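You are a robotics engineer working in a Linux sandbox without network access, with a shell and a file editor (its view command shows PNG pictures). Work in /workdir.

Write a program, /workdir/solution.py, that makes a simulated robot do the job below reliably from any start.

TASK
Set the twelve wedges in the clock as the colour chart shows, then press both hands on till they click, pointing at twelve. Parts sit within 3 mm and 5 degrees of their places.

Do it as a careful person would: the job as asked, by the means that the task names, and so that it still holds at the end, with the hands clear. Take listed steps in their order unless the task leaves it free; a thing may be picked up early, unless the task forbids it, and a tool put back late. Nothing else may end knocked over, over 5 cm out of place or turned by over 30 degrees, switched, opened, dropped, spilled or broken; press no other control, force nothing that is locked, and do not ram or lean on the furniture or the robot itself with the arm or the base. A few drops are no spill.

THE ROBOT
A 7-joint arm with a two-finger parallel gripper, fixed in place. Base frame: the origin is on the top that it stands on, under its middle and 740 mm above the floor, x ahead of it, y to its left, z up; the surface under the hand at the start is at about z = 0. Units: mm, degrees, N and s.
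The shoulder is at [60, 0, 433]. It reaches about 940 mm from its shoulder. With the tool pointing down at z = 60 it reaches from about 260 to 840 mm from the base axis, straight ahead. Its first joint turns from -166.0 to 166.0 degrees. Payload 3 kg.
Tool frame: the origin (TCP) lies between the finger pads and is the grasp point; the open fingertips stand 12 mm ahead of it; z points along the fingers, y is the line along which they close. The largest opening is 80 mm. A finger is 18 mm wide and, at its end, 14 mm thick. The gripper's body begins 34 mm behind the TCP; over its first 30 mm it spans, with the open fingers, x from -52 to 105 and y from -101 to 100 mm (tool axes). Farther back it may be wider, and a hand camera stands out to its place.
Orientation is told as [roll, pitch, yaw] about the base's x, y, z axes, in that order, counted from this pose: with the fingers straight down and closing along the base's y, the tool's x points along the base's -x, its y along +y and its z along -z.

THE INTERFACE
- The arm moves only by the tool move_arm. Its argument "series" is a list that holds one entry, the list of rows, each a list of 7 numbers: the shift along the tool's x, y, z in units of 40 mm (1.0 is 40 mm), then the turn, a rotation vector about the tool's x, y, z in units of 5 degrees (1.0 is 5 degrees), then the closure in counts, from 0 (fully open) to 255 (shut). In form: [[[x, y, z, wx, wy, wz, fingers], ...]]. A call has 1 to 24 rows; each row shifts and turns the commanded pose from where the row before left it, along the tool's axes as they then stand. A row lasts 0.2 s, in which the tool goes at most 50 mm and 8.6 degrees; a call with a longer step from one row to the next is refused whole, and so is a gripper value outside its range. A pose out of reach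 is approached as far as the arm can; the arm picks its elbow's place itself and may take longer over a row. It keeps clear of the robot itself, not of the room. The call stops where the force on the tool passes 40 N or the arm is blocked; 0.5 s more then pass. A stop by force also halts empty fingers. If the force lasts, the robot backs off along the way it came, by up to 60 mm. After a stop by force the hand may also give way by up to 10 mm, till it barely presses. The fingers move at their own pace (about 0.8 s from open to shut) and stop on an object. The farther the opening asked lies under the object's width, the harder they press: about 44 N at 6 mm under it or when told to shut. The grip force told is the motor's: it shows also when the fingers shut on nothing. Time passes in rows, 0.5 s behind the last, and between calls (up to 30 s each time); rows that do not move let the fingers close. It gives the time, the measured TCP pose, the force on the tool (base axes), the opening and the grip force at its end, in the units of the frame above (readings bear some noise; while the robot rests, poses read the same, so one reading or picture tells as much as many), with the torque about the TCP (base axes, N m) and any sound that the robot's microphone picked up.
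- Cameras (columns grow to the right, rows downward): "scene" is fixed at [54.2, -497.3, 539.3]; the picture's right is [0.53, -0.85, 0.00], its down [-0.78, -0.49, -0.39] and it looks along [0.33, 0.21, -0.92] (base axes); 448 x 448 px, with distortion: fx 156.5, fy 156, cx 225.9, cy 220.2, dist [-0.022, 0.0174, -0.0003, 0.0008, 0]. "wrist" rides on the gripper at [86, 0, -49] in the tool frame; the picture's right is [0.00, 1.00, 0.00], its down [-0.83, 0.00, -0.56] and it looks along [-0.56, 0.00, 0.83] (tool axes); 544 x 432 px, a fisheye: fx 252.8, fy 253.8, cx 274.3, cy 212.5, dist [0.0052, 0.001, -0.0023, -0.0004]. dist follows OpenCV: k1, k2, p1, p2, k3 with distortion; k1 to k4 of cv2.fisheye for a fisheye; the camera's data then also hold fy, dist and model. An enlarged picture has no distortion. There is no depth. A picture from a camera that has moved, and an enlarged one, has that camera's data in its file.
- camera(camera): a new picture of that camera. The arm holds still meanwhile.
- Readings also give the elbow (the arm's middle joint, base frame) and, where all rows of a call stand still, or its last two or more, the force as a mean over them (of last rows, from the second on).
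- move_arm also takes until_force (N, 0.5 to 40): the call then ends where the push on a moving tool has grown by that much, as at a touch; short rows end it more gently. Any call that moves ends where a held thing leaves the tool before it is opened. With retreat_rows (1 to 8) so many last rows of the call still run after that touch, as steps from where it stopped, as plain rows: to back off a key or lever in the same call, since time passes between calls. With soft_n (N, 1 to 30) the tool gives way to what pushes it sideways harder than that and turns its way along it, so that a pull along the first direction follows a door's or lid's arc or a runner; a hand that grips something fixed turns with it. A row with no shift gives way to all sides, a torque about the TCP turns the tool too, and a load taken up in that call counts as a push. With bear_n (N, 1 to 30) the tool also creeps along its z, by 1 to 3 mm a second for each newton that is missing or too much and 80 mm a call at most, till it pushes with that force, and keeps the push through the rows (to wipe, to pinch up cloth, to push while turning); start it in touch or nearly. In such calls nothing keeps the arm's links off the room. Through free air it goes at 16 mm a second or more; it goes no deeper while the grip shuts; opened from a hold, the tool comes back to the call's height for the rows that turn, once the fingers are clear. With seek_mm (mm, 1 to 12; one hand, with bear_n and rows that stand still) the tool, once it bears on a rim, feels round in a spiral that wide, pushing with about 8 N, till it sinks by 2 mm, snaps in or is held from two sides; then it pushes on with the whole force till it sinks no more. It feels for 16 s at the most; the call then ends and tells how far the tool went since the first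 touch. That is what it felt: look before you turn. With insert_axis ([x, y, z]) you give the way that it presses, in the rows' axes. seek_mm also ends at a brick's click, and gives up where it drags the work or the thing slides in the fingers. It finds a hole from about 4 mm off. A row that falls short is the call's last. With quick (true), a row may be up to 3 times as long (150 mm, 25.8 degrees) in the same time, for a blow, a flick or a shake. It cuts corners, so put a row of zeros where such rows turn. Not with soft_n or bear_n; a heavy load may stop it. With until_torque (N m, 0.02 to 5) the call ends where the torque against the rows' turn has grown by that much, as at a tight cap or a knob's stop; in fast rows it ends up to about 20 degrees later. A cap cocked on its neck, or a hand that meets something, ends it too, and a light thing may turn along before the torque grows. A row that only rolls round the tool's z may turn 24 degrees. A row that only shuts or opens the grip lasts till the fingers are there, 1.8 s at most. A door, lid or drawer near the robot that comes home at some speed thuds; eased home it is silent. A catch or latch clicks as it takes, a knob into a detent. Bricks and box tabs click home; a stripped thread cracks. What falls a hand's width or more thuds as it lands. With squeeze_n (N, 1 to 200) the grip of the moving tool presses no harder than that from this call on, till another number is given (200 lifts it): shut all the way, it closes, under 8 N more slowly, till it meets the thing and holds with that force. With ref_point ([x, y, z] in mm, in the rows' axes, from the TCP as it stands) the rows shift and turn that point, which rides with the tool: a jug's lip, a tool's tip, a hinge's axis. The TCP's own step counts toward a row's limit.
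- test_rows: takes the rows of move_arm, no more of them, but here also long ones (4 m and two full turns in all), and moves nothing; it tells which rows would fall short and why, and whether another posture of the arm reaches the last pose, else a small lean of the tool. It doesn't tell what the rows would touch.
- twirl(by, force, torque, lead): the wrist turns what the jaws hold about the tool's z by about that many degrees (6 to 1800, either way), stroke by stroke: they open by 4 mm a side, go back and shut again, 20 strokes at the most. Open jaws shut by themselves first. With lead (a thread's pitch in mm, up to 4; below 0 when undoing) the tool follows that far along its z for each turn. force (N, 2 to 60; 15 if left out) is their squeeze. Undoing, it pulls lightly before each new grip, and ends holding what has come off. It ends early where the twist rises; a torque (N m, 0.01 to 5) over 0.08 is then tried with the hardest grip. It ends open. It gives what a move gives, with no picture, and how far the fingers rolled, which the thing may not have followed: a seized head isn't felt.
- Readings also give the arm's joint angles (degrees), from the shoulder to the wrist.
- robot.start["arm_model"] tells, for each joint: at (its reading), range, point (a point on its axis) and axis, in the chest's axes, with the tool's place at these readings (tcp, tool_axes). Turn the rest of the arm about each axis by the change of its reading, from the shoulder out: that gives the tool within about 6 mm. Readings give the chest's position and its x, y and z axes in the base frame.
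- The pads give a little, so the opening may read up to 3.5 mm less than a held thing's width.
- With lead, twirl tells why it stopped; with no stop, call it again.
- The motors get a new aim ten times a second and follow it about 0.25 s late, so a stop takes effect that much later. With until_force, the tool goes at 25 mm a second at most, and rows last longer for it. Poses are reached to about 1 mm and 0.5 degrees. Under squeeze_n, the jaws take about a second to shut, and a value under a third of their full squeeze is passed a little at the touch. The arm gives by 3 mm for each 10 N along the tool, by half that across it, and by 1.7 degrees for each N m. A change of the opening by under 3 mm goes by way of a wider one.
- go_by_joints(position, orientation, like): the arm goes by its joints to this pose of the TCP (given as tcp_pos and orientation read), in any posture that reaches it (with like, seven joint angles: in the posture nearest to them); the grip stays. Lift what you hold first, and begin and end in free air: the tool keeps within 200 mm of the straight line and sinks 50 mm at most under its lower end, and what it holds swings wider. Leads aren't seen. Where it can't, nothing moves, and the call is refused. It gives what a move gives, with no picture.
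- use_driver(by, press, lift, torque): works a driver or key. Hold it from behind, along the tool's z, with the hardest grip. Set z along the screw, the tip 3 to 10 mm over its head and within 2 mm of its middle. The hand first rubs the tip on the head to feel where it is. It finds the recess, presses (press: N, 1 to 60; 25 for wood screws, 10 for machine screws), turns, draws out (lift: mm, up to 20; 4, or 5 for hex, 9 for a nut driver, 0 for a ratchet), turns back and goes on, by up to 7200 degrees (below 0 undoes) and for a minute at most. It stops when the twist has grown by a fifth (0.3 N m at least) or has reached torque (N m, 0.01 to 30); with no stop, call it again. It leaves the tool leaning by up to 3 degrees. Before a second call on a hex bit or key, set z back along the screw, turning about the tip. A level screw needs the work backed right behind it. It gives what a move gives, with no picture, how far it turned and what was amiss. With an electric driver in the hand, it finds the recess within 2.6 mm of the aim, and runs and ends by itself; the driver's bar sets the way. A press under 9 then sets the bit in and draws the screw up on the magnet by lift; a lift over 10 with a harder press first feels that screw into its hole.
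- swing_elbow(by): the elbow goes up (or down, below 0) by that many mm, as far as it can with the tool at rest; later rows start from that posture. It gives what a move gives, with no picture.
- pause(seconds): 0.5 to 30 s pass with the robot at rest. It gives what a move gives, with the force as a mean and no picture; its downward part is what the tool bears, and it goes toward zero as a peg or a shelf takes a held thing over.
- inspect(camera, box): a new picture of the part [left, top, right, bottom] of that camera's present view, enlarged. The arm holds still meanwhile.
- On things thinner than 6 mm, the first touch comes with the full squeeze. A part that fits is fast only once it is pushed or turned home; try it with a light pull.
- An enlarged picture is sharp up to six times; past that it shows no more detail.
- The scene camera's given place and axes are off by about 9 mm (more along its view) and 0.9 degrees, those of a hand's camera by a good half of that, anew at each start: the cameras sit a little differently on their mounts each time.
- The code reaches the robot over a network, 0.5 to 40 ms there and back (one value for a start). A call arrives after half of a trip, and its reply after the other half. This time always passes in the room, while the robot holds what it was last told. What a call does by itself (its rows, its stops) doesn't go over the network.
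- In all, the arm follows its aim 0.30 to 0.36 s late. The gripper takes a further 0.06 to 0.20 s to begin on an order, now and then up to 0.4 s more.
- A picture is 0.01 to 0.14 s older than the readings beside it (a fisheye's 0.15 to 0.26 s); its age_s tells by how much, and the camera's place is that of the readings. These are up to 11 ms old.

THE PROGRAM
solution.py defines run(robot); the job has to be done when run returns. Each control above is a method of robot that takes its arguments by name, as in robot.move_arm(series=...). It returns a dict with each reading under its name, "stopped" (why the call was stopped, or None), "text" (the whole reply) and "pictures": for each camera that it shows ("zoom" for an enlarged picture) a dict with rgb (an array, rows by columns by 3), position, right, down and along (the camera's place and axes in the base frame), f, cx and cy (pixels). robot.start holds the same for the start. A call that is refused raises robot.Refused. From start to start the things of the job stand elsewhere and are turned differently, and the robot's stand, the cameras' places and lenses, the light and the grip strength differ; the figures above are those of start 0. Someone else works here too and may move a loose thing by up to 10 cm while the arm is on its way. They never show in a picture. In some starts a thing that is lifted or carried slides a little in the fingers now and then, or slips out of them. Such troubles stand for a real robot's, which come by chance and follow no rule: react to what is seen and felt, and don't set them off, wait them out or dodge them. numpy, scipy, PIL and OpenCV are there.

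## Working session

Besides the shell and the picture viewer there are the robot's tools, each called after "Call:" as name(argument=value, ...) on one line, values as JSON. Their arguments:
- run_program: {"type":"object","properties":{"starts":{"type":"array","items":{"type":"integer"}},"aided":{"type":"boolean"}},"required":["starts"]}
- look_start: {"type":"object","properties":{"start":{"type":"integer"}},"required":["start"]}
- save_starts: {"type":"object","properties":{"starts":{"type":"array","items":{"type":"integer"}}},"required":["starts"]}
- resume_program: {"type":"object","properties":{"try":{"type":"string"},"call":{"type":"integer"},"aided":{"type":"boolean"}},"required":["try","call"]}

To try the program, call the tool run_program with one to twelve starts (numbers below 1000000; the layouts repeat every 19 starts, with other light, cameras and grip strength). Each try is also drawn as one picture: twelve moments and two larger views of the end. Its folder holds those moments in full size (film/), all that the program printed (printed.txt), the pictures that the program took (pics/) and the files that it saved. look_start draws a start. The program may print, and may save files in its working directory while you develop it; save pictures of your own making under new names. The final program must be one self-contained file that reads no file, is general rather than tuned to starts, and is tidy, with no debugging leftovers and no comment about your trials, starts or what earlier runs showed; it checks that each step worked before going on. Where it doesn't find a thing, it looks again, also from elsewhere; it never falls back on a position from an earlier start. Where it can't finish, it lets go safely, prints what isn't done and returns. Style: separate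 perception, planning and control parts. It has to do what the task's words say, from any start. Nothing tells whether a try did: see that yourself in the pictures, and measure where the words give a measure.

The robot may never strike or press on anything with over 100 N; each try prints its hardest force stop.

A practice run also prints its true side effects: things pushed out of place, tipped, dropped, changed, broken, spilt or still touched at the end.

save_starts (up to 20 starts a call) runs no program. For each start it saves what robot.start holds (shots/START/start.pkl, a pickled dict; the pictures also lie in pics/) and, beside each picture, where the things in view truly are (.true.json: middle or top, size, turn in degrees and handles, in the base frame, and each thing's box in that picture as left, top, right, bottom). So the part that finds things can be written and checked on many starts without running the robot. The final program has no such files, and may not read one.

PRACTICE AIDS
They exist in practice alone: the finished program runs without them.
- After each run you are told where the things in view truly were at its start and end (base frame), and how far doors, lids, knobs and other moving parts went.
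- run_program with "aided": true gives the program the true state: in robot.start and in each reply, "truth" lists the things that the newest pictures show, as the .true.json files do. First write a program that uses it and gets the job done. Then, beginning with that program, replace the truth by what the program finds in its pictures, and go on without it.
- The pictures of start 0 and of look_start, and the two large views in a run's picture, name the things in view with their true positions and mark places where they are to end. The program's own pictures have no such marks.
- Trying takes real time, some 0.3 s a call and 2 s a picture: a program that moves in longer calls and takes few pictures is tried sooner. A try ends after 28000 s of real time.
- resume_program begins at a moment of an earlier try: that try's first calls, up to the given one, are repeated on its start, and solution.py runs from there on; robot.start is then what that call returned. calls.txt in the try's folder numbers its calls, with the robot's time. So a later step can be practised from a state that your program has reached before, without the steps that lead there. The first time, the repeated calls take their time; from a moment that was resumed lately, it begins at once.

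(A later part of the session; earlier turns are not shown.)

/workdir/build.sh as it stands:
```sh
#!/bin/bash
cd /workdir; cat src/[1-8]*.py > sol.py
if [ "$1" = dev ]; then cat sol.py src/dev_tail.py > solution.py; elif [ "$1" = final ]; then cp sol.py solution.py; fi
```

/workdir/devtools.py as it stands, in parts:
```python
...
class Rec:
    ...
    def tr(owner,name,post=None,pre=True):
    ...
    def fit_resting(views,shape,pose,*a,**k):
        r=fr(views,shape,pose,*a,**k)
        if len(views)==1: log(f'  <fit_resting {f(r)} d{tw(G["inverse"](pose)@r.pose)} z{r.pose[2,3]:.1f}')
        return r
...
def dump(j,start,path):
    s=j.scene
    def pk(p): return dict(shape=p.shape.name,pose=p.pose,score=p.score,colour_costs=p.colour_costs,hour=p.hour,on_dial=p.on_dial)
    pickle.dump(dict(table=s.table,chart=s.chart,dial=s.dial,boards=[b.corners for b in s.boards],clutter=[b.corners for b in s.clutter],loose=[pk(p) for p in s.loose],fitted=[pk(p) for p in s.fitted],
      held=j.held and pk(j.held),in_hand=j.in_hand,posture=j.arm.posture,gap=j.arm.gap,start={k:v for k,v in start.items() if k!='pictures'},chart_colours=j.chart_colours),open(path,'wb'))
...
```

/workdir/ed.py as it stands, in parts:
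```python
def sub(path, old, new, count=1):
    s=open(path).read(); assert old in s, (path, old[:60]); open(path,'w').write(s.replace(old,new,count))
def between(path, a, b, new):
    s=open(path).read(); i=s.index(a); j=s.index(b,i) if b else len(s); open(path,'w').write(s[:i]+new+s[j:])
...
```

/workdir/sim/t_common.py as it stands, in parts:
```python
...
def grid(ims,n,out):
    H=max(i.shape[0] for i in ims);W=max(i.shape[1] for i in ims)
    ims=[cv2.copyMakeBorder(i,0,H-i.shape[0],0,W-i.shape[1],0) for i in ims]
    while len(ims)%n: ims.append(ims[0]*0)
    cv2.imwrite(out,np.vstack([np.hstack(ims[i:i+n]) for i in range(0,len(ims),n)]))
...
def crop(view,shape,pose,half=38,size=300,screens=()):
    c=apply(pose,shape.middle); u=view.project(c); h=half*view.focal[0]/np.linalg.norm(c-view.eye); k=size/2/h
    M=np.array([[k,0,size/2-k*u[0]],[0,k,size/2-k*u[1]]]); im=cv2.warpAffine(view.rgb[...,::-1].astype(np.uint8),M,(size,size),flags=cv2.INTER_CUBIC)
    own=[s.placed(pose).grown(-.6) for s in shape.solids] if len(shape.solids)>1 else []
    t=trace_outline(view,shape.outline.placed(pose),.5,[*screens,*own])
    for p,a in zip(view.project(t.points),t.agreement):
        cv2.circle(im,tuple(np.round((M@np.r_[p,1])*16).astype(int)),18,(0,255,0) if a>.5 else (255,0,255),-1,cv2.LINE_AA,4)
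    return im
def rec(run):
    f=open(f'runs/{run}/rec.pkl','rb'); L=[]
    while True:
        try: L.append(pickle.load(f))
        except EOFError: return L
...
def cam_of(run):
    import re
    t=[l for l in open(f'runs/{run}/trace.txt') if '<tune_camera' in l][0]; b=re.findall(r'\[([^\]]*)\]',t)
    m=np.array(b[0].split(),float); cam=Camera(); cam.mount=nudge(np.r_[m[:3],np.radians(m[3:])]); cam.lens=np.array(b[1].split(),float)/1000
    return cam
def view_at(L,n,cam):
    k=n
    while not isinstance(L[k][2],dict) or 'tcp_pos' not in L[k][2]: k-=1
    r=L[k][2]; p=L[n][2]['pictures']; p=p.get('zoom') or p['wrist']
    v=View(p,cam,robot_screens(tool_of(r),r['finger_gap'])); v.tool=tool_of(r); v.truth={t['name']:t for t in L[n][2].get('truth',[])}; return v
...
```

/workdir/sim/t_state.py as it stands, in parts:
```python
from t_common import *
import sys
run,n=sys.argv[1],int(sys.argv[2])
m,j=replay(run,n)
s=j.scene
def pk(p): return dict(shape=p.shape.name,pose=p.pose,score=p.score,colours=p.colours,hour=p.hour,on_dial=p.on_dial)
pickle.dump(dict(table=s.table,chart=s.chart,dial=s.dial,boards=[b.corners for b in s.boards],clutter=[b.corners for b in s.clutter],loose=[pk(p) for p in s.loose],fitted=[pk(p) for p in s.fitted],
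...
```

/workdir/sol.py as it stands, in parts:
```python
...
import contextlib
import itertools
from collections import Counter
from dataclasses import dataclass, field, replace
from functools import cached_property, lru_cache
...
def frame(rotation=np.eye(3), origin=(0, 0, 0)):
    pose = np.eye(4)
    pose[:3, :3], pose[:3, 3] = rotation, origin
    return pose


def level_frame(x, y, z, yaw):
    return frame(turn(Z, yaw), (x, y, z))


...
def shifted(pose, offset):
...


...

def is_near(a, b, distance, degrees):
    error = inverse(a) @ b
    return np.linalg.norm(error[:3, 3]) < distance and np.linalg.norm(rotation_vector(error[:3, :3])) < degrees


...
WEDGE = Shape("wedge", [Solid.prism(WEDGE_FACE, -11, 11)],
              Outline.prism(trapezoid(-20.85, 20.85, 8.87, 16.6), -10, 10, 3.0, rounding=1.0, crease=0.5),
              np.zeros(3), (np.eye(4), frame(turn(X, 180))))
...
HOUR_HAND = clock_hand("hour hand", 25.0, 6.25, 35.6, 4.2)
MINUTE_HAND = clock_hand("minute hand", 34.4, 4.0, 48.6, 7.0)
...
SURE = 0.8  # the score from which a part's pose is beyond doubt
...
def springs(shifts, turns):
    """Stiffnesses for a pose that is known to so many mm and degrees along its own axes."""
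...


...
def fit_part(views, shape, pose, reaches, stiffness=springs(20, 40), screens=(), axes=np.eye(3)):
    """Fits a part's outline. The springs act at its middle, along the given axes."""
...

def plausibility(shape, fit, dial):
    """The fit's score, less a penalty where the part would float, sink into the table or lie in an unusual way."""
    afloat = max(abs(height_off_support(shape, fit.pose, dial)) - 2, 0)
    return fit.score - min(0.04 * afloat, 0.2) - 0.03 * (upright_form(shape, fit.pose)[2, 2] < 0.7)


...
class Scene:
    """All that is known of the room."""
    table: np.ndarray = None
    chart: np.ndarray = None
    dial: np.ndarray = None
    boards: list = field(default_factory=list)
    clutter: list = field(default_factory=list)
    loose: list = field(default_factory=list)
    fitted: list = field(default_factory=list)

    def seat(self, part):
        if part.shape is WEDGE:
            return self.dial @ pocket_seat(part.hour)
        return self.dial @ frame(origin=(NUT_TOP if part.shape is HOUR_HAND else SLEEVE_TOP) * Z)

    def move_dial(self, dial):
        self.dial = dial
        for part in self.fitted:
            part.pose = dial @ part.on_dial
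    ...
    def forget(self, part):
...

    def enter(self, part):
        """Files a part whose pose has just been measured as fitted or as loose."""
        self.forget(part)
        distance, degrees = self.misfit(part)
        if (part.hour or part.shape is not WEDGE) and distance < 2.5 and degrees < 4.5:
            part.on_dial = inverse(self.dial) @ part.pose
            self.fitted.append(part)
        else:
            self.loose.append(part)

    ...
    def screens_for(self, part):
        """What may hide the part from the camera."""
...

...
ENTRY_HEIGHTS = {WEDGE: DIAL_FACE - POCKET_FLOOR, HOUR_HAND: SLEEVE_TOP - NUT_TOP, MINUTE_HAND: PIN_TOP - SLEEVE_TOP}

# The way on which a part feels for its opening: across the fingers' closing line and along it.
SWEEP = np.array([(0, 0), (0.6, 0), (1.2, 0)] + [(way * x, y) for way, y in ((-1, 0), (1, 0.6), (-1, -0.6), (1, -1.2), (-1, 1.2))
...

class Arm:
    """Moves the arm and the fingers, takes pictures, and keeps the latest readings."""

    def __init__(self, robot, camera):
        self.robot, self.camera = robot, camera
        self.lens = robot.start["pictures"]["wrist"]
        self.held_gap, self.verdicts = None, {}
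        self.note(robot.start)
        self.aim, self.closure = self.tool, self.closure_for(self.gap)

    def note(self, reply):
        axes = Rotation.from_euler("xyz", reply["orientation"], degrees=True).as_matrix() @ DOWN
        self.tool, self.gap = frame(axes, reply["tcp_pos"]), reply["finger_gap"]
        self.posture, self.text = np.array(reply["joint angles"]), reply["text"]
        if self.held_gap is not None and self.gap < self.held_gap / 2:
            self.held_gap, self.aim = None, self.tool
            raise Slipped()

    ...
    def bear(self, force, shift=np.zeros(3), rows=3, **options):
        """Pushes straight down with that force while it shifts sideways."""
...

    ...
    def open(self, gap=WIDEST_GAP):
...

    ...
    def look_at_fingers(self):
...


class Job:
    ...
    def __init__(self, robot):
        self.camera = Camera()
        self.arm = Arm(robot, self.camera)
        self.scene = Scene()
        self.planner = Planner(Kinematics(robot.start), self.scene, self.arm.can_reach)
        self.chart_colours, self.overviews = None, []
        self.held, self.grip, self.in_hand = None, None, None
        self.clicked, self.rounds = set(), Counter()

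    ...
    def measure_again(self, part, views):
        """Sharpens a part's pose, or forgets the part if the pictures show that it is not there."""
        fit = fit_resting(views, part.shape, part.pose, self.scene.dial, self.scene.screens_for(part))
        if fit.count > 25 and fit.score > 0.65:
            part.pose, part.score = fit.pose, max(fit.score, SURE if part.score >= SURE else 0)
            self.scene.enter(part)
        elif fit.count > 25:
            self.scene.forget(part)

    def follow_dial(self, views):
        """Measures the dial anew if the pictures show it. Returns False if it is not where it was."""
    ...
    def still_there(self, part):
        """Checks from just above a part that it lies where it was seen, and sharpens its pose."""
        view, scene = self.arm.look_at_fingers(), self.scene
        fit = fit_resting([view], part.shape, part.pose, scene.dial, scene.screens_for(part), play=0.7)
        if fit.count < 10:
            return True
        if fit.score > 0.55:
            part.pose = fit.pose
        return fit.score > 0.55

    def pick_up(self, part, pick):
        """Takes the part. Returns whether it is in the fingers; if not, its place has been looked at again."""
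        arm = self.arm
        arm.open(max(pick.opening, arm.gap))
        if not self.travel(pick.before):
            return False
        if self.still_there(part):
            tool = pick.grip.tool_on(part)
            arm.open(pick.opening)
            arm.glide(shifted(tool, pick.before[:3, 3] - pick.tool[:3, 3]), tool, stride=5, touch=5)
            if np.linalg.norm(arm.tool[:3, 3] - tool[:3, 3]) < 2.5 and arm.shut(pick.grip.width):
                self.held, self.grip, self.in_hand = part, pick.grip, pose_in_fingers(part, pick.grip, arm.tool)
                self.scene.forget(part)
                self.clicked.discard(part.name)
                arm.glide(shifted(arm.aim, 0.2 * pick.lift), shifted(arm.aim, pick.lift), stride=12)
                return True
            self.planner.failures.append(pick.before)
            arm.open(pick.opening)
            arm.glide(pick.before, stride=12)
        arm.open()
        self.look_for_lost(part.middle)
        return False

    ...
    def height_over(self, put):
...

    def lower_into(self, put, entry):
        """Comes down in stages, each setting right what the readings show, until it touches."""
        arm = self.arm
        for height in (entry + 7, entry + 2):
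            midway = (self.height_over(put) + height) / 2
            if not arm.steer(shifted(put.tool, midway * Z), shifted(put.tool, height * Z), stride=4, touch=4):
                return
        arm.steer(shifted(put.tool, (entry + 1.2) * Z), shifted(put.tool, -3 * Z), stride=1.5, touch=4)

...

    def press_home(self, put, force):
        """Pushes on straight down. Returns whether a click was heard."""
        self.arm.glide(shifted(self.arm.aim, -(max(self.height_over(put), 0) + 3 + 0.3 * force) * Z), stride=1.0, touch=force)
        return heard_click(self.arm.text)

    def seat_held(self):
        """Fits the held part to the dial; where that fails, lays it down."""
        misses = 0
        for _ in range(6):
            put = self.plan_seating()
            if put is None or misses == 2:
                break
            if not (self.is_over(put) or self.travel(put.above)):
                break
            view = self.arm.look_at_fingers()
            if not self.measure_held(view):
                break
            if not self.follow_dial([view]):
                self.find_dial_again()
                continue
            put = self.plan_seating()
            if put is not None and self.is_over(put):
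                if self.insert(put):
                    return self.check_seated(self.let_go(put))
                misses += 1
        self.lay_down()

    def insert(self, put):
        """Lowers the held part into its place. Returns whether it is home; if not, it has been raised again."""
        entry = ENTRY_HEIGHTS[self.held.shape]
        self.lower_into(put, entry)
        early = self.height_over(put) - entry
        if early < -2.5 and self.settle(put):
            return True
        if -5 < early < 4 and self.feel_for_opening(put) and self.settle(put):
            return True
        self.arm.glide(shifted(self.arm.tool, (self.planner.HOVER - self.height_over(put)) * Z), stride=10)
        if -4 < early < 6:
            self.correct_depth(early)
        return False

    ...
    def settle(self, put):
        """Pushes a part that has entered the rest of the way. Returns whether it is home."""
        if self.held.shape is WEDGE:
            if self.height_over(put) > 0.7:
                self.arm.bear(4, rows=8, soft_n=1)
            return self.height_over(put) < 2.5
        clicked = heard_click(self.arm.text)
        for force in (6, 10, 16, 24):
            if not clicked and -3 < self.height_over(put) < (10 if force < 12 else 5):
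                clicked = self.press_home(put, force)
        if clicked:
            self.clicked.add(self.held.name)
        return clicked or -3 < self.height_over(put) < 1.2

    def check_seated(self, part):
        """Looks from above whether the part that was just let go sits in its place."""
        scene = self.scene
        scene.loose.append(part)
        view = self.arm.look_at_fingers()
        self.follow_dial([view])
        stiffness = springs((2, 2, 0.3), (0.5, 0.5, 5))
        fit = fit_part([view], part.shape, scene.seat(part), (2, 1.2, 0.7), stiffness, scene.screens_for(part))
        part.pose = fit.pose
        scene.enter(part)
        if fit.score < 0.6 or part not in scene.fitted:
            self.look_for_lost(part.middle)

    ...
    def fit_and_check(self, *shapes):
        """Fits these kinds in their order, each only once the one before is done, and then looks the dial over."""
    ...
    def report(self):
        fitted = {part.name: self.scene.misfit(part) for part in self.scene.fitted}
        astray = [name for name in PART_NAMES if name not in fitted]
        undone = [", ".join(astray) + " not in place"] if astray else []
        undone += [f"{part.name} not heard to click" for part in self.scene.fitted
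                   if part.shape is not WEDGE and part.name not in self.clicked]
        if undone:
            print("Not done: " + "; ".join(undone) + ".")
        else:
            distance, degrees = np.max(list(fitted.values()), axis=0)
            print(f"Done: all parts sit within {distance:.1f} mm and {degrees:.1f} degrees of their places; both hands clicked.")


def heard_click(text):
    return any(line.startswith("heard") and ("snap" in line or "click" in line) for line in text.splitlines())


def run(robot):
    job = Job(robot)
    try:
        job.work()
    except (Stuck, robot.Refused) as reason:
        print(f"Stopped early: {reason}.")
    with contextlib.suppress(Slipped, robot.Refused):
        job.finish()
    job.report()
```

```bash
cd /workdir && cat ed.py && cat > e17.py <<'E'
from ed import *
sub(C,'''        self.held_gap, self.verdicts = None, {}
        self.note(robot.start)''','''        self.held_gap, self.last_sound, self.verdicts = None, None, {}
        self.note(robot.start)''')
sub(C,'''        self.posture, self.text = np.array(reply["joint angles"]), reply["text"]
''','''        self.posture = np.array(reply["joint angles"])
        self.last_sound = [self.last_sound, *latch_sounds(reply["text"])][-1]
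''')
sub(C,'''class Arm:
''','''def latch_sounds(text):
    """The sounds of a hand clicking on or coming off that a reply tells of, in their order."""
    heard = " ".join(re.findall(r"^heard:(.*)", text, re.MULTILINE))
    return [POP if word == "pop" else CLICK for word in re.findall(r"snap|click|pop", heard)]


class Arm:
''')
sub(C,'''# The way on which a part feels''','''CLICK, POP = "click", "pop"

# The way on which a part feels''')
between(C,'def heard_click(text):','def run(robot):','')
sub(G,'import itertools\n','import itertools\nimport re\n')
sub(C,'''        self.clicked, self.rounds = set(), Counter()''','''        self.rounds = Counter()''')
sub(C,'''                self.clicked.discard(part.name)
''','''                self.scene.pressed_on.discard(part.shape)
''')
sub(C,'''        """Comes down in stages, each setting right what the readings show, until it touches."""
        arm = self.arm
''','''        """Comes down in stages, each setting right what the readings show: till it touches, or a hand is close to its click."""
        arm, end = self.arm, -3 if self.held.shape is WEDGE else 4
''')
sub(C,"shifted(put.tool, -3 * Z), stride=1.5, touch=4)","shifted(put.tool, end * Z), stride=1.5, touch=4)")
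between(C,'    def press_home(self, put, force):','    def seat_held(self):','')
sub(C,'''        entry = ENTRY_HEIGHTS[self.held.shape]
        self.lower_into(put, entry)
''','''        entry, self.arm.last_sound = ENTRY_HEIGHTS[self.held.shape], None
        self.lower_into(put, entry)
''')
between(C,'''        clicked = heard_click(self.arm.text)
''','    def check_seated(self, part):','''        for force in (6, 10, 15, 22):
            if self.arm.last_sound != CLICK and -3 < self.height_over(put) < (10 if force < 12 else 5):
                self.arm.bear(force, rows=8)
        self.arm.bear(4, rows=5)  # a light push keeps the hand from being drawn off as the fingers open
        return self.arm.last_sound == CLICK or -3 < self.height_over(put) < 1.2

''')
between(C,'''        view = self.arm.look_at_fingers()
        self.follow_dial([view])
''','''        part.pose = fit.pose
        scene.enter(part)''','''        view = self.arm.look_at_fingers()
        if part.shape is not WEDGE and self.arm.last_sound != POP:
            scene.pressed_on.add(part.shape)
        self.follow_dial([view])
        fit = fit_seated([view], part.shape, scene.seat(part), scene.screens_for(part))
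''')
sub(C,'''        fit = fit_resting(views, part.shape, part.pose, self.scene.dial, self.scene.screens_for(part))
        if fit.count > 25 and fit.score > 0.65:
            part.pose, part.score = fit.pose, max(fit.score, SURE if part.score >= SURE else 0)
            self.scene.enter(part)
        elif fit.count > 25:
            self.scene.forget(part)
''','''        scene, screens = self.scene, self.scene.screens_for(part)
        fit = fit_resting(views, part.shape, part.pose, scene.dial, screens)
        if part in scene.fitted:
            seated = fit_seated(views, part.shape, scene.seat(part), screens)
            fit = seated if seated.score > max(fit.score - 0.12, 0.65) else fit
        if fit.count > 25 and fit.score > 0.65:
            part.pose, part.score = fit.pose, max(fit.score, SURE if part.score >= SURE else 0)
            scene.enter(part)
        elif fit.count > 25:
            scene.forget(part)
''')
between(C,'''        undone = [", ".join(astray)''','''        else:
            distance, degrees''','''        if astray:
            print(f"Not done: {', '.join(astray)} not in place.")
''')
sub(C,"of their places; both hands clicked.","of their places, both hands pressed on.")
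sub(P,'''def plausibility(shape, fit, dial):''','''def fit_seated(views, shape, seat, screens):
    """Fits a part that is taken to be home: level and at the height of its seat."""
    return fit_part(views, shape, seat, (2, 1.2, 0.7), springs((2, 2, 0.3), (0.5, 0.5, 5)), screens)


def plausibility(shape, fit, dial):''')
sub(N,'''    fitted: list = field(default_factory=list)
''','''    fitted: list = field(default_factory=list)
    pressed_on: set = field(default_factory=set)  # the shapes of the hands that have clicked on and not come off since
''')
sub(N,"if (part.hour or part.shape is not WEDGE) and distance","if (part.hour or part.shape in self.pressed_on) and distance")
E
python e17.py && grep -n "\.text\|clicked" src/*.py devtools.py x_*.py t_plan.py t_sim.py; cat devtools.py; cat x_drag.py
```

```text
def sub(path, old, new, count=1):
    s=open(path).read(); assert old in s, (path, old[:60]); open(path,'w').write(s.replace(old,new,count))
def between(path, a, b, new):
    s=open(path).read(); i=s.index(a); j=s.index(b,i) if b else len(s); open(path,'w').write(s[:i]+new+s[j:])
G,P,N,C='src/10_geometry.py','src/20_perception.py','src/30_planning.py','src/40_control.py'
src/30_planning.py:149:    pressed_on: set = field(default_factory=set)  # the shapes of the hands that have clicked on and not come off since
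x_turn.py:14:    ok=arm.glide(shifted(arm.tool,20*Z),stride=1.5,touch=25); print(ok,arm.text[-300:]); tr('pulled')
"""Dev only: records every call to rec.pkl and traces the Job's steps into trace.txt."""
import pickle,time,traceback,functools,os,json,numpy as np
class Halt(Exception): pass
class Rec:
    def __init__(s,robot,log):
        s._r=robot; s.Refused=robot.Refused; s.start=robot.start; s._f=open('rec.pkl','wb'); pickle.dump(('start',{},robot.start),s._f); s._log=log; s.n=0; s.clock=0
    def __getattr__(s,name):
        def call(**k):
            s.n+=1
            try: r=getattr(s._r,name)(**k)
            except s.Refused as e:
                pickle.dump((name,k,('refused',str(e))),s._f); s._log(f'!REFUSED {name} {e}'); raise
            pickle.dump((name,k,r),s._f); s._f.flush(); s.clock=r.get('clock',s.clock)
            h=[l for l in r['text'].split('\n') if l.startswith('heard') or 'out of reach' in l or 'fall short' in l]
            if (r.get('stopped') or h) and not (name=='test_rows' and len(k['series'][0])==1 and 'no clear' not in r['text']): s._log(f"  ~{name} {(r.get('stopped') or '').replace('the force on the tool changed by as much as was asked; the commanded pose now lies on the row','touch')[:70].split(chr(39))[0]} {str(h)[:200] if h else ''} {r.get('tcp_pos')} F{r.get('contact_force')}")
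            return r
        return call
def instrument(G,log):
    np.set_printoptions(suppress=True,linewidth=250)
    def f(v):
        if isinstance(v,G['Part']): return v.name
        if isinstance(v,G['Fit']): return f'Fit({v.score:.2f},{v.count:.0f})'
        if isinstance(v,G['Pick']): return f"Pick(w{v.grip.width:.0f} open{v.opening:.0f} lean{G['lean_of'](v.tool):.0f} at{v.tool[:3,3].round()})"
        if isinstance(v,G['Drag']): return f"Drag(lean{G['lean_of'](v.tool):.0f} at{v.tool[:3,3].round()} by{v.shift.round()})"
        if isinstance(v,G['Put']): return f"Put(lean{G['lean_of'](v.tool):.0f})"
        if isinstance(v,G['Shape']): return v.name
        if isinstance(v,np.ndarray): return str((v[:3,3] if v.shape==(4,4) else v).round(1))
        if isinstance(v,(tuple,list)): return '['+','.join(f(x) for x in v[:6])+']'
        if isinstance(v,G['View']): return 'V'
        return str(round(v,2) if isinstance(v,float) else v)[:30]
    def tr(owner,name,post=None,pre=True):
        fn=owner[name] if isinstance(owner,dict) else getattr(owner,name)
        @functools.wraps(fn)
        def w(*a,**k):
            args=' '.join(f(x) for x in (a if isinstance(owner,dict) else a[1:]))
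            if pre: log(f'>{name} {args}')
            r=fn(*a,**k); t=post(r,*a) if post else f(r)
            if t not in(None,'None'): log(f'  <{name} {t}')
            return r
        if isinstance(owner,dict): owner[name]=w
        else: setattr(owner,name,w)
    J=G['Job']; tw=lambda T:(lambda t:np.r_[t[:3],np.degrees(t[3:])].round(2))(G['twist_of'](T))
    for n in ('drag','examine','look_for_lost','lay_down','find_dial_again','back_off','pick_up','search'): tr(J,n)
    tr(J,'travel',lambda r,*a:None if r else 'FAILED '+f(a[1]),False)
    tr(G['Planner'],'next_step',lambda r,*a:r and f'{r.part.name} seat={r.to_seat} cost {r.cost:.0f}',False); tr(J,'still_there',lambda r,*a:None if r else 'NO',False)
    tr(J,'tune_camera',lambda r,j:f'{tw(j.camera.mount)} {(j.camera.lens*1000).round(1)} dial {f(j.scene.dial)} {np.degrees(np.arctan2(j.scene.dial[1,0],j.scene.dial[0,0])):.1f}',False)
    tr(G,'fit_held',lambda r,v,s,t,ih,sc:f'{f(r)} d{np.r_[(r.pose-ih)[:3,3].round(2),tw(r.pose@G["inverse"](ih))[3:]]}',False)
    tr(G,'fit_dial',lambda r,v,d,*a:f'{f(r)} d{tw(G["inverse"](d)@r.pose)[[0,1,2,5]]}',False)
    tr(G,'find_parts',lambda r,*a:' '.join(f'{p.shape.name[:3]}{p.middle.round()}t{G["angle_between"](p.pose[:3,2],G["Z"]):.0f}s{p.score:.2f}' for p in r),False)
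    tr(J,'lower_into',lambda r,j,put,e:f'err{(j.arm.tool@j.in_hand-put.tool@j.in_hand)[:3,3].round(2)} rot{tw(G["inverse"](put.tool)@j.arm.tool)[3:]} lean{G["lean_of"](put.tool):.0f}',False)
    tr(J,'settle',lambda r,j,put:f'{r} h{j.height_over(put):.1f}',False)
    tr(J,'check_seated',lambda r,j,p:f'{p.name} fitted={p in j.scene.fitted} {tw(G["inverse"](j.scene.seat(p))@p.pose)}',False)
    fr=G['fit_resting']
    def fit_resting(views,shape,pose,*a,**k):
        r=fr(views,shape,pose,*a,**k)
        if len(views)==1: log(f'  <fit_resting {f(r)} d{tw(G["inverse"](pose)@r.pose)} z{r.pose[2,3]:.1f}')
        return r
    G['fit_resting']=fit_resting
    tr(J,'feel_for_opening'); tr(J,'correct_depth'); tr(J,'press_home',lambda r,j,put,fo:f'{r} {fo}N h{j.height_over(put):.1f}',False)
    tr(J,'sort_out',lambda r,j:f'loose {len(j.scene.loose)} fitted {len(j.scene.fitted)}',False)
    tr(G['Arm'],'shut',lambda r,a,w:f'{r} gap {a.gap} for {w:.1f}',False)
def dump(j,start,path):
    s=j.scene
    def pk(p): return dict(shape=p.shape.name,pose=p.pose,score=p.score,colour_costs=p.colour_costs,hour=p.hour,on_dial=p.on_dial)
    pickle.dump(dict(table=s.table,chart=s.chart,dial=s.dial,boards=[b.corners for b in s.boards],clutter=[b.corners for b in s.clutter],loose=[pk(p) for p in s.loose],fitted=[pk(p) for p in s.fitted],
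      held=j.held and pk(j.held),in_hand=j.in_hand,posture=j.arm.posture,gap=j.arm.gap,start={k:v for k,v in start.items() if k!='pictures'},chart_colours=j.chart_colours),open(path,'wb'))
def prepare_resume(G,rec,cfg,log):
    name,n=cfg['resume']; first=pickle.load(open(f'/workdir/runs/{name}/rec.pkl','rb'))[2]
    d=[s for s in pickle.load(open(f'/workdir/v/hover_{name}.pkl','rb')) if s['n']<=n][-1]
    r=rec.pause(seconds=0.5); rec.start=dict(first,**{k:v for k,v in r.items() if k!='pictures'})
    def work(j):
        shapes={s.name:s for s in (G['WEDGE'],G['HOUR_HAND'],G['MINUTE_HAND'])}; s=j.scene
        mk=lambda p:G['Part'](**dict(p,shape=shapes[p['shape']]))
        s.table,s.chart,s.dial=d['table'],d['chart'],d['dial']; s.boards=[G['Solid'](c) for c in d['boards']]; s.clutter=[G['Solid'](c) for c in d['clutter']]
        s.loose=[mk(p) for p in d['loose']]; s.fitted=[mk(p) for p in d['fitted']]; j.chart_colours=d['chart_colours']; j.camera.mount,j.camera.lens,j.camera.balance=d['cam']
        if cfg.get('script'): exec(open('/workdir/'+cfg['script']).read(),dict(G,j=j,robot=rec,log=log))
        else: old(j)
    old=G['Job'].work; G['Job'].work=work
    if not cfg.get('script'): G['Job'].map_table=lambda j:[]
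def wrap(G):
    run=G['run']
    def dev_run(robot):
        t0=time.time(); out=open('trace.txt','w'); rec=None
        def log(s): out.write(f'{rec.n if rec else 0:4d} {rec.clock if rec else 0:5.0f} {time.time()-t0:5.0f} {s}\n'); out.flush()
        rec=Rec(robot,log); instrument(G,log)
        cfg=json.load(open('/workdir/dev.json')) if os.path.exists('/workdir/dev.json') else {}
        fac=G['Job'].fit_and_check
        def fit_and_check(j,*a):
            if not os.path.exists('survey.pkl'): dump(j,robot.start,'survey.pkl')
            if not cfg.get('survey_only'): return fac(j,*a)
        G['Job'].fit_and_check=fit_and_check
        if cfg.get('max_parts'):
            ns=G['Planner'].next_step; cnt=[0]
            def next_step(j,p):
                cnt[0]+=1
                if cnt[0]>cfg['max_parts']: raise G['Stuck']('dev limit')
                return ns(j,p)
            G['Planner'].next_step=next_step
        if cfg.get('resume'): prepare_resume(G,rec,cfg,log)
        try: run(rec)
        except Exception: log(traceback.format_exc()); print(traceback.format_exc()[-500:])
        log('end'); print(f'calls {rec.n} sim {rec.clock:.0f} real {time.time()-t0:.0f} cpu {time.process_time():.0f}')
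    return dev_run
arm=j.arm
for k in range(3):
    part=[p for p in j.scene.loose if p.hour==7][0]; print(part.middle.round(1),part.pose[:3,2].round(2))
    step=j.planner.plan_dragging(part)
    if step is None: break
    print(step.cost,step.move.tool[:3,3],step.move.shift)
    j.drag(part,step.move)
```

```bash
cd /workdir && python - <<'E'
from ed import *
D='devtools.py'
sub(D,"; tr(J,'press_home',lambda r,j,put,fo:f'{r} {fo}N h{j.height_over(put):.1f}',False)","")
sub(D,"    name,n=cfg['resume']; first","    name,n=min(cfg['resume'],key=lambda c:abs(c[2]-rec.start['clock']))[:2]; first")
sub(D,"j.chart_colours=d['chart_colours'];","s.pressed_on={p.shape for p in s.fitted if not p.hour}; j.chart_colours=d['chart_colours'];")
open('t_resume.py','w').write('''"""python t_resume.py [script.py] RUN:n .. -> dev.json"""
from t_common import *
import sys,json
a=sys.argv[1:]; cfg={'resume':[]}
if a[0].endswith('.py'): cfg['script']=a.pop(0)
for x in a:
    run,n=x.split(':'); L=rec(run); k=int(n)
    while 'clock' not in L[k][2]: k-=1
    cfg['resume'].append([run,int(n),L[k][2]['clock']])
json.dump(cfg,open('dev.json','w')); print(cfg)
''')
E
python t_resume.py 031_start63:422 023_start49:427 023_start40:455 031_start72:480; ./build.sh dev; sed -n 420,424p runs/031_start63/calls.txt | cut -c1-150
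```

```text
{'resume': [['031_start63', 422, 685.4], ['023_start49', 427, 703.1], ['023_start40', 455, 815.4], ['031_start72', 480, 843.3]]}
420 684.1 s go_by_joints
421 685.4 s pause
422 685.4 s inspect
423 690.4 s move_arm
424 693.7 s go_by_joints
```

Call:
resume_program(try="031_start63", call=422, aided=true)

```text
start 63: the program ran to its end; ended at 798 s after 64 calls; force stops 0; side effects: none; picture: runs/032_start63/film.png
truly, at the start (base frame, mm): clock dial middle [238.0, 299.0, 25.0], turned -91.0 degrees; yellow wedge middle [290.0, 27.0, 19.0], turned 125.0 degrees; orange wedge middle [239.0, 467.0, 19.0], turned -94.0 degrees; red wedge middle [377.0, -118.0, 16.0], turned -154.0 degrees; pink wedge middle [378.0, 569.0, 19.0], turned 101.0 degrees; purple wedge middle [205.0, 727.0, 11.0], turned -50.0 degrees; blue wedge middle [362.0, 94.0, 19.0], turned 104.0 degrees; teal wedge middle [380.0, 497.0, 19.0], turned 79.0 degrees; green wedge middle [215.0, 80.0, 19.0], turned -54.0 degrees; brown wedge middle [279.0, 553.0, 19.0], turned -111.0 degrees; black wedge middle [376.0, 5.0, 19.0], turned -4.0 degrees; grey wedge middle [334.0, 666.0, 19.0], turned 142.0 degrees; white wedge middle [208.0, -166.0, 11.0], turned 57.0 degrees; hour hand middle [450.0, 559.0, 12.0], turned 73.0 degrees; minute hand middle [484.0, -14.0, 7.0], turned 23.0 degrees; colour chart middle [590.0, 505.0, 133.0], turned -90.0 degrees
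truly, at the end (base frame, mm): clock dial middle [237.0, 300.0, 25.0], turned -92.0 degrees; yellow wedge middle [320.0, 298.0, 31.0], turned -92.0 degrees; orange wedge middle [306.0, 252.0, 31.0], turned -121.0 degrees; red wedge middle [271.0, 218.0, 31.0], turned -152.0 degrees; pink wedge middle [225.0, 208.0, 31.0], turned 178.0 degrees; purple wedge middle [178.0, 221.0, 31.0], turned 149.0 degrees; blue wedge middle [145.0, 256.0, 31.0], turned 119.0 degrees; teal wedge middle [135.0, 303.0, 31.0], turned 88.0 degrees; green wedge middle [147.0, 349.0, 31.0], turned 58.0 degrees; brown wedge middle [183.0, 382.0, 31.0], turned 28.0 degrees; black wedge middle [230.0, 393.0, 31.0], turned -2.0 degrees; grey wedge middle [276.0, 380.0, 31.0], turned -31.0 degrees; white wedge middle [309.0, 345.0, 31.0], turned -62.0 degrees; hour hand middle [241.0, 300.0, 35.0], turned -91.0 degrees; minute hand middle [247.0, 300.0, 49.0], turned -92.0 degrees; wedge board middle [315.0, 565.0, 4.0], turned -90.0 degrees
Done: all parts sit within 0.5 mm and 0.6 degrees of their places, both hands pressed on.
calls 64 sim 798 real 149 cpu 17
```

```bash
cd /workdir; cat > t_calls.py <<'E'
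"""python t_calls.py RUN [from to]: contact calls in brief"""
from t_common import *
import sys
L=rec(sys.argv[1]); a,b=(int(sys.argv[2]),int(sys.argv[3])) if len(sys.argv)>2 else (0,len(L))
last=False
for n in range(max(a,1),min(b,len(L))):
    nm,k,r=L[n]
    on=len(sys.argv)>2 or 'bear_n' in k
    nxt=n+1<len(L) and 'bear_n' in L[n+1][1]
    if (on or last or nxt) and isinstance(r,dict) and 'tcp_pos' in r:
        print(n,nm[:4],{a:b for a,b in k.items() if a in('bear_n','until_force','soft_n')},r['tcp_pos'],r['orientation'],'F',r['contact_force'],'T',r['wrist_torque'],r['finger_gap'],[l[:30] for l in r['text'].splitlines() if 'heard' in l or 'stop' in l],[(t['name'][0],t['centre'][2]) for t in r.get('truth',[]) if 'hand' in t['name'] and t['centre'][2]>30])
    last=on
E
python t_calls.py 032_start63
```

```text
26 move {'until_force': 4} [231.2, 300.6, 50.5] [0.3, -22.6, 176.2] F [0.3, -1.4, 0.5] T [0.02, -0.01, 0.0] 16.6 [] [('h', 39.0)]
27 move {'bear_n': 6} [230.9, 300.3, 46.4] [0.4, -22.6, 176.1] F [-1.4, -3.4, 5.0] T [-0.09, -0.01, -0.03] 16.6 ['heard: snap'] [('h', 35.0)]
28 move {'bear_n': 4} [230.9, 300.3, 46.4] [0.5, -22.6, 176.1] F [0.3, -3.9, 4.8] T [-0.07, 0.01, 0.03] 16.6 [] [('h', 35.0)]
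29 move {} [230.9, 300.3, 46.4] [0.4, -22.5, 176.1] F [0.5, 0.3, -0.4] T [-0.01, -0.02, -0.01] 26.2 [] [('h', 35.0)]
45 move {'until_force': 4} [224.1, 301.0, 63.8] [0.3, 7.4, -167.3] F [-0.5, 0.7, -0.1] T [0.0, -0.03, -0.04] 16.6 ['stopped in row 4: the force on'] [('h', 35.0), ('m', 57.0)]
46 move {'bear_n': 2} [224.1, 301.1, 63.7] [0.3, 7.4, -167.3] F [0.3, -0.4, 3.5] T [0.01, -0.03, 0.02] 16.6 [] [('h', 35.0), ('m', 57.0)]
47 move {'bear_n': 2} [225.2, 300.1, 62.7] [0.3, 7.4, -167.3] F [0.2, 0.3, 0.6] T [0.0, 0.0, 0.02] 16.6 [] [('h', 35.0), ('m', 56.0)]
48 move {'bear_n': 3.5, 'soft_n': 1} [225.8, 300.2, 60.0] [0.3, 7.4, -167.3] F [1.4, 0.7, 0.8] T [-0.01, 0.0, -0.03] 16.6 [] [('h', 35.0), ('m', 53.0)]
49 move {'bear_n': 6} [226.0, 300.3, 56.1] [0.3, 7.4, -167.1] F [-0.5, -1.0, 6.3] T [-0.06, 0.0, 0.13] 16.6 ['heard: snap'] [('h', 35.0), ('m', 49.0)]
50 move {'bear_n': 4} [226.0, 300.3, 55.9] [0.3, 7.4, -167.1] F [0.9, -0.3, 4.0] T [0.02, 0.0, 0.08] 16.6 [] [('h', 35.0), ('m', 49.0)]
51 move {} [226.0, 300.0, 54.7] [0.3, 7.4, -167.1] F [-0.3, -0.3, -1.1] T [-0.01, 0.03, -0.03] 26.8 [] [('h', 35.0), ('m', 49.0)]
```

```bash
cd /workdir && cat > x_pop.py <<'E'
done=set(); cs=j.check_seated
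def check_seated(part):
    if part.name not in done:
        done.add(part.name); j.arm.last_sound=POP
    return cs(part)
j.check_seated=check_seated
j.fit_and_check(WEDGE,HOUR_HAND,MINUTE_HAND)
E
python t_resume.py x_pop.py 031_start63:422
```

```text
{'resume': [['031_start63', 422, 685.4]], 'script': 'x_pop.py'}
```

Call:
resume_program(try="031_start63", call=422, aided=true)

```text
start 63: the program ran to its end; ended at 872 s after 111 calls; force stops 0; side effects: none; picture: runs/033_start63/film.png
truly, at the start (base frame, mm): clock dial middle [238.0, 299.0, 25.0], turned -91.0 degrees; yellow wedge middle [290.0, 27.0, 19.0], turned 125.0 degrees; orange wedge middle [239.0, 467.0, 19.0], turned -94.0 degrees; red wedge middle [377.0, -118.0, 16.0], turned -154.0 degrees; pink wedge middle [378.0, 569.0, 19.0], turned 101.0 degrees; purple wedge middle [205.0, 727.0, 11.0], turned -50.0 degrees; blue wedge middle [362.0, 94.0, 19.0], turned 104.0 degrees; teal wedge middle [380.0, 497.0, 19.0], turned 79.0 degrees; green wedge middle [215.0, 80.0, 19.0], turned -54.0 degrees; brown wedge middle [279.0, 553.0, 19.0], turned -111.0 degrees; black wedge middle [376.0, 5.0, 19.0], turned -4.0 degrees; grey wedge middle [334.0, 666.0, 19.0], turned 142.0 degrees; white wedge middle [208.0, -166.0, 11.0], turned 57.0 degrees; hour hand middle [450.0, 559.0, 12.0], turned 73.0 degrees; minute hand middle [484.0, -14.0, 7.0], turned 23.0 degrees; colour chart middle [590.0, 505.0, 133.0], turned -90.0 degrees
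truly, at the end (base frame, mm): clock dial middle [236.0, 300.0, 25.0], turned -91.0 degrees; yellow wedge middle [319.0, 298.0, 31.0], turned -92.0 degrees; orange wedge middle [305.0, 252.0, 31.0], turned -121.0 degrees; red wedge middle [271.0, 218.0, 31.0], turned -152.0 degrees; pink wedge middle [224.0, 207.0, 31.0], turned 178.0 degrees; purple wedge middle [178.0, 221.0, 31.0], turned 149.0 degrees; blue wedge middle [144.0, 256.0, 31.0], turned 119.0 degrees; teal wedge middle [134.0, 302.0, 31.0], turned 88.0 degrees; green wedge middle [146.0, 348.0, 31.0], turned 58.0 degrees; brown wedge middle [182.0, 381.0, 31.0], turned 29.0 degrees; black wedge middle [228.0, 393.0, 31.0], turned -2.0 degrees; grey wedge middle [275.0, 379.0, 31.0], turned -31.0 degrees; white wedge middle [308.0, 345.0, 31.0], turned -61.0 degrees; hour hand middle [240.0, 300.0, 35.0], turned -92.0 degrees; minute hand middle [246.0, 299.0, 49.0], turned -92.0 degrees; wedge board middle [315.0, 5.0, 4.0], turned -90.0 degrees
Done: all parts sit within 0.6 mm and 0.7 degrees of their places, both hands pressed on.
calls 111 sim 872 real 190 cpu 30
```

```bash
cd /workdir && python tv.py 033_start63 | cut -c1-170; python t_det.py hand 031_start58 | tail -5; cat t_det.py
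```

```text
1 hour hand (w18 open38 lean9 at[461. 557. 19.]) c37
11 <fit_held Fit(0.88,39) d[0.1 -0.23 0.04 -3.37 1.22 -12.94]
17 <lower_into err[0.23 -0.67 4.58] rot[0.27 0.07 -0.09] lean23
18 ~move_arm ['heard: snap'] [231.3, 299.2, 45.8] F[1.2, -3.6, 6.4]
23 <fit_dial Fit(0.78,33) d[0.41 -0.56 -0. -0.05]
23 >examine [226.7 300.6 35.] 190 <found 
32 <check_seated hour hand fitted=False [-0.07 -0.06 -0. 0. -0. -0.51]
32 hour hand (w18 open38 lean0 at[227. 301. 44.]) c6
39 ~move_arm ['heard: pop'] [226.4, 300.0, 108.2] F[0.2, -0.5, 0.2]
45 <lower_into err[-0.34 -0.62 4.19] rot[-0.12 -0.1 0.43] lean0
46 ~move_arm ['heard: snap'] [226.8, 300.3, 43.7] F[-1.0, -1.0, 6.1]
51 <fit_dial Fit(0.76,39) d[-0.17 -0.2 0. -0.04] OK
51 minute hand (w18 open38 lean7 at[493. -34. 15.]) c21
64 <lower_into err[0.26 0.13 4.81] rot[-0.02 0.57 0.1] lean8
65 ~move_arm ['heard: snap'] [225.3, 300.0, 55.4] F[3.7, -0.8, 4.9]
67 ~move_arm ['heard: pop'] [225.0, 299.8, 55.1] F[0.0, 1.2, 0.2]
70 >examine [225.3 300.3 47.] 190 <found 
79 <check_seated minute hand fitted=False [-0.33 -0.08 -0. 0. -0. -1.56]
79 minute hand (w18 open38 lean0 at[226. 301. 56.]) c8
83 <fit_resting Fit(0.74,68) d[-0.47 -0.5 0. 0. -0. 0.91] z41.0
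85 ~move_arm ['heard: snap'] [225.6, 300.3, 54.9] F[-0.2, -0.6, 0.0]
86 ~move_arm ['heard: pop'] [225.5, 300.0, 120.5] F[0.3, 0.7, -0.3]
89 <fit_held Fit(0.58,33) d[-0. 0.03 -2.1 -0. 0. -0.11]
92 <lower_into err[-0.9 -0.05 7.8] rot[-0.2 0. 0.09] lean0
95 <feel_for_opening True
96 ~move_arm ['heard: snap'] [225.9, 300.1, 54.7] F[-1.3, -2.6, 4.3] OK
102 >examine [226.8 300.2 -0.] 150 <found 
111 end
031_start58 MISS156minu
1 of 3
"""hand (or wedge) detection over all recorded examine triples: python t_det.py hand|wedge RUN.."""
from t_common import *
import sys,re,os
what=sys.argv[1]; fb=sol.find_blobs; tot=miss=0
for run in sys.argv[2:]:
    L=rec(run); cam=cam_of(run); d,s,P=state(run)
    ov=[view_at(L,n,cam) for n in range(1,40) if L[n][0]=='camera']; balance_on_table(ov,cam)
    T=[l for l in open(f'runs/{run}/trace.txt')]; out=[]
    for i,l in enumerate(T):
        if '>examine' not in l: continue
        a=int(l.split()[0]); e=[int(m.split()[0]) for m in T[i:] if '<find_parts' in m]
        if not e: continue
        V=[view_at(L,n,cam) for n in range(a+1,e[0]+1) if L[n][0]=='inspect']
        if len(V)!=3: continue
        tr={}; [tr.update(v.truth) for v in V]
        dial=true_dial(tr) if 'clock dial' in tr else s.dial
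        for nm,t in tr.items():
            if what not in nm or 'board' in nm or np.linalg.norm(np.array(t['centre'])[:2]-dial[:2,3])<125: continue
            c=np.array(t['centre'],float); box=c+np.array(list(itertools.product((-30,30),(-30,30),(0,))))
            if sum(v.shows(box,screens=s.large_solids()).all() for v in V)<2: continue
            sol.find_blobs=lambda v,sc:[b for b in fb(v,sc) if np.linalg.norm(np.cross(c-v.eye,b.ray))<32]
            F=[p for p in find_parts(V,dial,s.large_solids(),[],[]) if p.shape.name in nm and np.linalg.norm(p.middle-c)<(25 if what=='hand' else 5)]
            tot+=1
            if not F or abs((yaw_of(F[0].pose)-90-t['yaw']+180)%360-180)>4 and t['tilt']<60: miss+=1; out.append(f'MISS{a}{nm[:4]}'+('?' if F else ''))
            elif F[0].score<SURE: out.append(f'low{a}{nm[:4]}')
    print(run,*out,flush=True)
print(miss,'of',tot)
```

```bash
cd /workdir && python t_calls.py 033_start63 63 69;python t_calls.py 033_start63 83 87; python t_calls.py 033_start63 95 99; python t_calls.py 023_start49 439 443; python t_calls.py 033_start63 17 21; python - <<'E'
from t_common import *
L=rec('033_start63')
for n in (62,64,65,66,67,68,84,85): print(n,[{k:v for k,v in t.items() if k not in('box','size')} for t in L[n][2].get('truth',[]) if 'minute' in t['name'] or 'dial' in t['name']])
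E
```

```text
63 move {'until_force': 4} [225.3, 300.4, 65.3] [0.4, 7.4, -167.0] F [-0.1, -0.1, 0.5] T [-0.02, -0.02, 0.05] 16.8 [] [('h', 35.0), ('m', 59.0)]
64 move {'until_force': 4} [225.2, 300.4, 59.2] [0.2, 8.2, -167.1] F [3.3, -0.8, 0.9] T [-0.02, -0.05, 0.01] 16.8 [] [('h', 35.0), ('m', 53.0)]
65 move {'bear_n': 6} [225.3, 300.0, 55.4] [0.3, 8.0, -167.0] F [3.7, -0.8, 4.9] T [-0.1, 0.03, 0.09] 16.8 ['heard: snap'] [('h', 35.0), ('m', 49.0)]
66 move {'bear_n': 4} [225.1, 300.0, 55.3] [0.2, 8.1, -167.0] F [3.4, -1.4, 4.6] T [-0.17, 0.01, 0.08] 16.8 [] [('h', 35.0), ('m', 49.0)]
67 move {} [225.0, 299.8, 55.1] [0.2, 8.0, -167.1] F [0.0, 1.2, 0.2] T [0.0, 0.04, 0.0] 27.1 ['heard: pop'] [('h', 35.0), ('m', 48.0)]
68 move {} [224.4, 301.0, 95.0] [0.2, 8.0, -167.1] F [0.3, -0.6, -0.5] T [-0.01, 0.0, 0.0] 27.1 [] [('h', 35.0), ('m', 48.0)]
84 move {'until_force': 5} [225.7, 300.4, 55.1] [-0.2, -0.1, -2.1] F [-0.1, 0.1, -0.3] T [-0.01, -0.03, 0.01] 37.7 [] [('h', 35.0), ('m', 48.0)]
85 move {} [225.6, 300.3, 54.9] [-0.4, -0.1, -2.1] F [-0.2, -0.6, 0.0] T [-0.09, -0.04, -0.02] 17.3 ['heard: snap'] [('h', 35.0), ('m', 48.0)]
86 move {} [225.5, 300.0, 120.5] [-0.3, -0.1, -2.1] F [0.3, 0.7, -0.3] T [0.01, -0.01, 0.04] 17.3 ['heard: pop'] [('h', 35.0), ('m', 114.0)]
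95 move {'bear_n': 3.5, 'soft_n': 1} [226.0, 300.5, 55.6] [0.2, -0.1, -1.6] F [-0.7, 0.8, 1.3] T [0.03, -0.02, -0.02] 17.3 [] [('h', 35.0), ('m', 49.0)]
96 move {'bear_n': 6} [225.9, 300.1, 54.7] [0.2, -0.2, -1.6] F [-1.3, -2.6, 4.3] T [-0.02, -0.02, -0.03] 17.3 ['heard: snap'] [('h', 35.0), ('m', 48.0)]
97 move {'bear_n': 4} [225.9, 300.1, 54.7] [0.2, -0.2, -1.6] F [-0.8, -2.0, 3.6] T [-0.03, -0.04, -0.06] 17.3 [] [('h', 35.0), ('m', 48.0)]
98 move {} [225.9, 300.1, 54.6] [0.2, -0.2, -1.6] F [0.0, -0.1, -0.3] T [-0.02, 0.03, -0.01] 27.3 [] [('h', 35.0), ('m', 49.0)]
439 move {'until_force': 4} [492.3, -88.8, 59.7] [0.8, -0.2, 68.7] F [0.0, -0.3, -0.6] T [0.0, -0.03, 0.03] 16.6 [] [('h', 49.0)]
440 move {'until_force': 4} [492.0, -89.4, 45.5] [0.7, 0.2, 68.7] F [1.0, -1.7, -1.9] T [0.03, 0.0, 0.06] 16.6 ['heard: snap', 'stopped in row 12: the force o'] [('h', 35.0)]
441 move {} [492.2, -89.5, 46.2] [0.3, 0.1, 68.3] F [0.7, -0.2, 0.6] T [0.0, 0.0, -0.02] 26.8 ['heard: pop'] [('h', 35.0)]
442 move {} [491.8, -89.9, 86.0] [0.2, 0.1, 68.3] F [-0.4, 0.5, 0.4] T [-0.01, 0.0, 0.05] 26.8 [] [('h', 35.0)]
17 move {'until_force': 4} [231.5, 299.5, 49.9] [1.9, -23.3, 164.4] F [3.0, -0.8, 1.2] T [0.03, -0.06, 0.03] 16.7 [] [('h', 39.0)]
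18 move {'bear_n': 6} [231.3, 299.2, 45.8] [2.1, -23.3, 164.2] F [1.2, -3.6, 6.4] T [-0.07, 0.0, -0.05] 16.5 ['heard: snap'] [('h', 35.0)]
19 move {'bear_n': 4} [231.3, 299.2, 45.9] [2.0, -23.3, 164.2] F [0.3, -3.7, 4.3] T [-0.04, -0.05, -0.06] 16.5 [] [('h', 35.0)]
20 move {} [231.3, 299.2, 45.8] [2.0, -23.3, 164.2] F [-0.3, -0.3, 0.2] T [-0.02, 0.0, 0.03] 21.6 [] [('h', 35.0)]
62 [{'name': 'clock dial', 'centre': [237.0, 300.0, 25.0], 'yaw': -91.0, 'tilt': 0, 'foot_top_z': [0.0, 50.0]}, {'name': 'minute hand', 'centre': [246.0, 300.0, 64.0], 'yaw': -91.0, 'tilt': 0, 'foot_top_z': [57.0, 71.0]}]
64 [{'name': 'clock dial', 'centre': [237.0, 300.0, 25.0], 'yaw': -91.0, 'tilt': 0, 'foot_top_z': [0.0, 50.0]}, {'name': 'minute hand', 'centre': [246.0, 300.0, 53.0], 'yaw': -92.0, 'tilt': 1, 'foot_top_z': [45.0, 60.0]}]
65 [{'name': 'clock dial', 'centre': [236.0, 300.0, 25.0], 'yaw': -91.0, 'tilt': 0, 'foot_top_z': [0.0, 50.0]}, {'name': 'minute hand', 'centre': [246.0, 300.0, 49.0], 'yaw': -92.0, 'tilt': 0, 'foot_top_z': [42.0, 57.0]}]
66 [{'name': 'clock dial', 'centre': [236.0, 300.0, 25.0], 'yaw': -91.0, 'tilt': 0, 'foot_top_z': [0.0, 50.0]}, {'name': 'minute hand', 'centre': [246.0, 300.0, 49.0], 'yaw': -92.0, 'tilt': 0, 'foot_top_z': [42.0, 56.0]}]
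67 [{'name': 'clock dial', 'centre': [236.0, 300.0, 25.0], 'yaw': -91.0, 'tilt': 0, 'foot_top_z': [0.0, 50.0]}, {'name': 'minute hand', 'centre': [247.0, 299.0, 48.0], 'yaw': -92.0, 'tilt': 3, 'foot_top_z': [39.0, 57.0]}]
68 [{'name': 'clock dial', 'centre': [236.0, 300.0, 25.0], 'yaw': -91.0, 'tilt': 0, 'foot_top_z': [0.0, 50.0]}, {'name': 'minute hand', 'centre': [247.0, 299.0, 48.0], 'yaw': -92.0, 'tilt': 3, 'foot_top_z': [39.0, 57.0]}]
84 [{'name': 'clock dial', 'centre': [236.0, 300.0, 25.0], 'yaw': -91.0, 'tilt': 0, 'foot_top_z': [0.0, 50.0]}, {'name': 'minute hand', 'centre': [247.0, 299.0, 48.0], 'yaw': -92.0, 'tilt': 3, 'foot_top_z': [39.0, 57.0]}]
85 [{'name': 'clock dial', 'centre': [236.0, 300.0, 25.0], 'yaw': -91.0, 'tilt': 0, 'foot_top_z': [0.0, 50.0]}, {'name': 'minute hand', 'centre': [247.0, 299.0, 48.0], 'yaw': -92.0, 'tilt': 3, 'foot_top_z': [39.0, 57.0]}]
```

```bash
cd /workdir; python tv.py 031_start58 140 200 | cut -c1-200; cat > t_a.py <<'E'
from t_common import *
run='031_start58'; L=rec(run); cam=cam_of(run)
V=[view_at(L,n,cam) for n in range(157,170) if L[n][0]=='inspect'][:3]
tr={}; [tr.update(v.truth) for v in V]; t=tr['minute hand']; print(t)
p=level_frame(*t['centre'],t['yaw']+90)@frame(origin=(-20,0,-7))
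grid([crop(v,MINUTE_HAND,p,70,330) for v in V],3,'v/a.png')
E
python t_a.py
```

```text
142 >examine [440.5 159.9 11.] 190 <found wed.93
152 wedge 7 (w31 open51 lean7 at[440. 158. 22.]) c75
155 <fit_resting Fit(0.04,54) d[0.34 -0.17 0. -0. -0. 0.13] z11.0
155 <still_there NO
156 >examine [439.5 158.9 11.] 190 <found wed.87
165 <pick_up False
166 wedge 7 (w31 open51 lean7 at[506. 123. 22.]) c69
176 <fit_held Fit(0.85,33) d[-0.01 -0.05 -1.52 -0.3 0.19 -0.48]
179 <lower_into err[-0.39 0.6 7.11] rot[0.27 -0.01 0.07] lean7
192 <feel_for_opening True OK
199 wedge 12 (w44 open64 lean37 at[215. -2. 32.]) c39
{'name': 'minute hand', 'centre': [450.0, -6.0, 15.0], 'size': [18.0, 58.0, 14.0], 'yaw': -108.0, 'tilt': 0, 'foot_top_z': [8.0, 23.0]}
```

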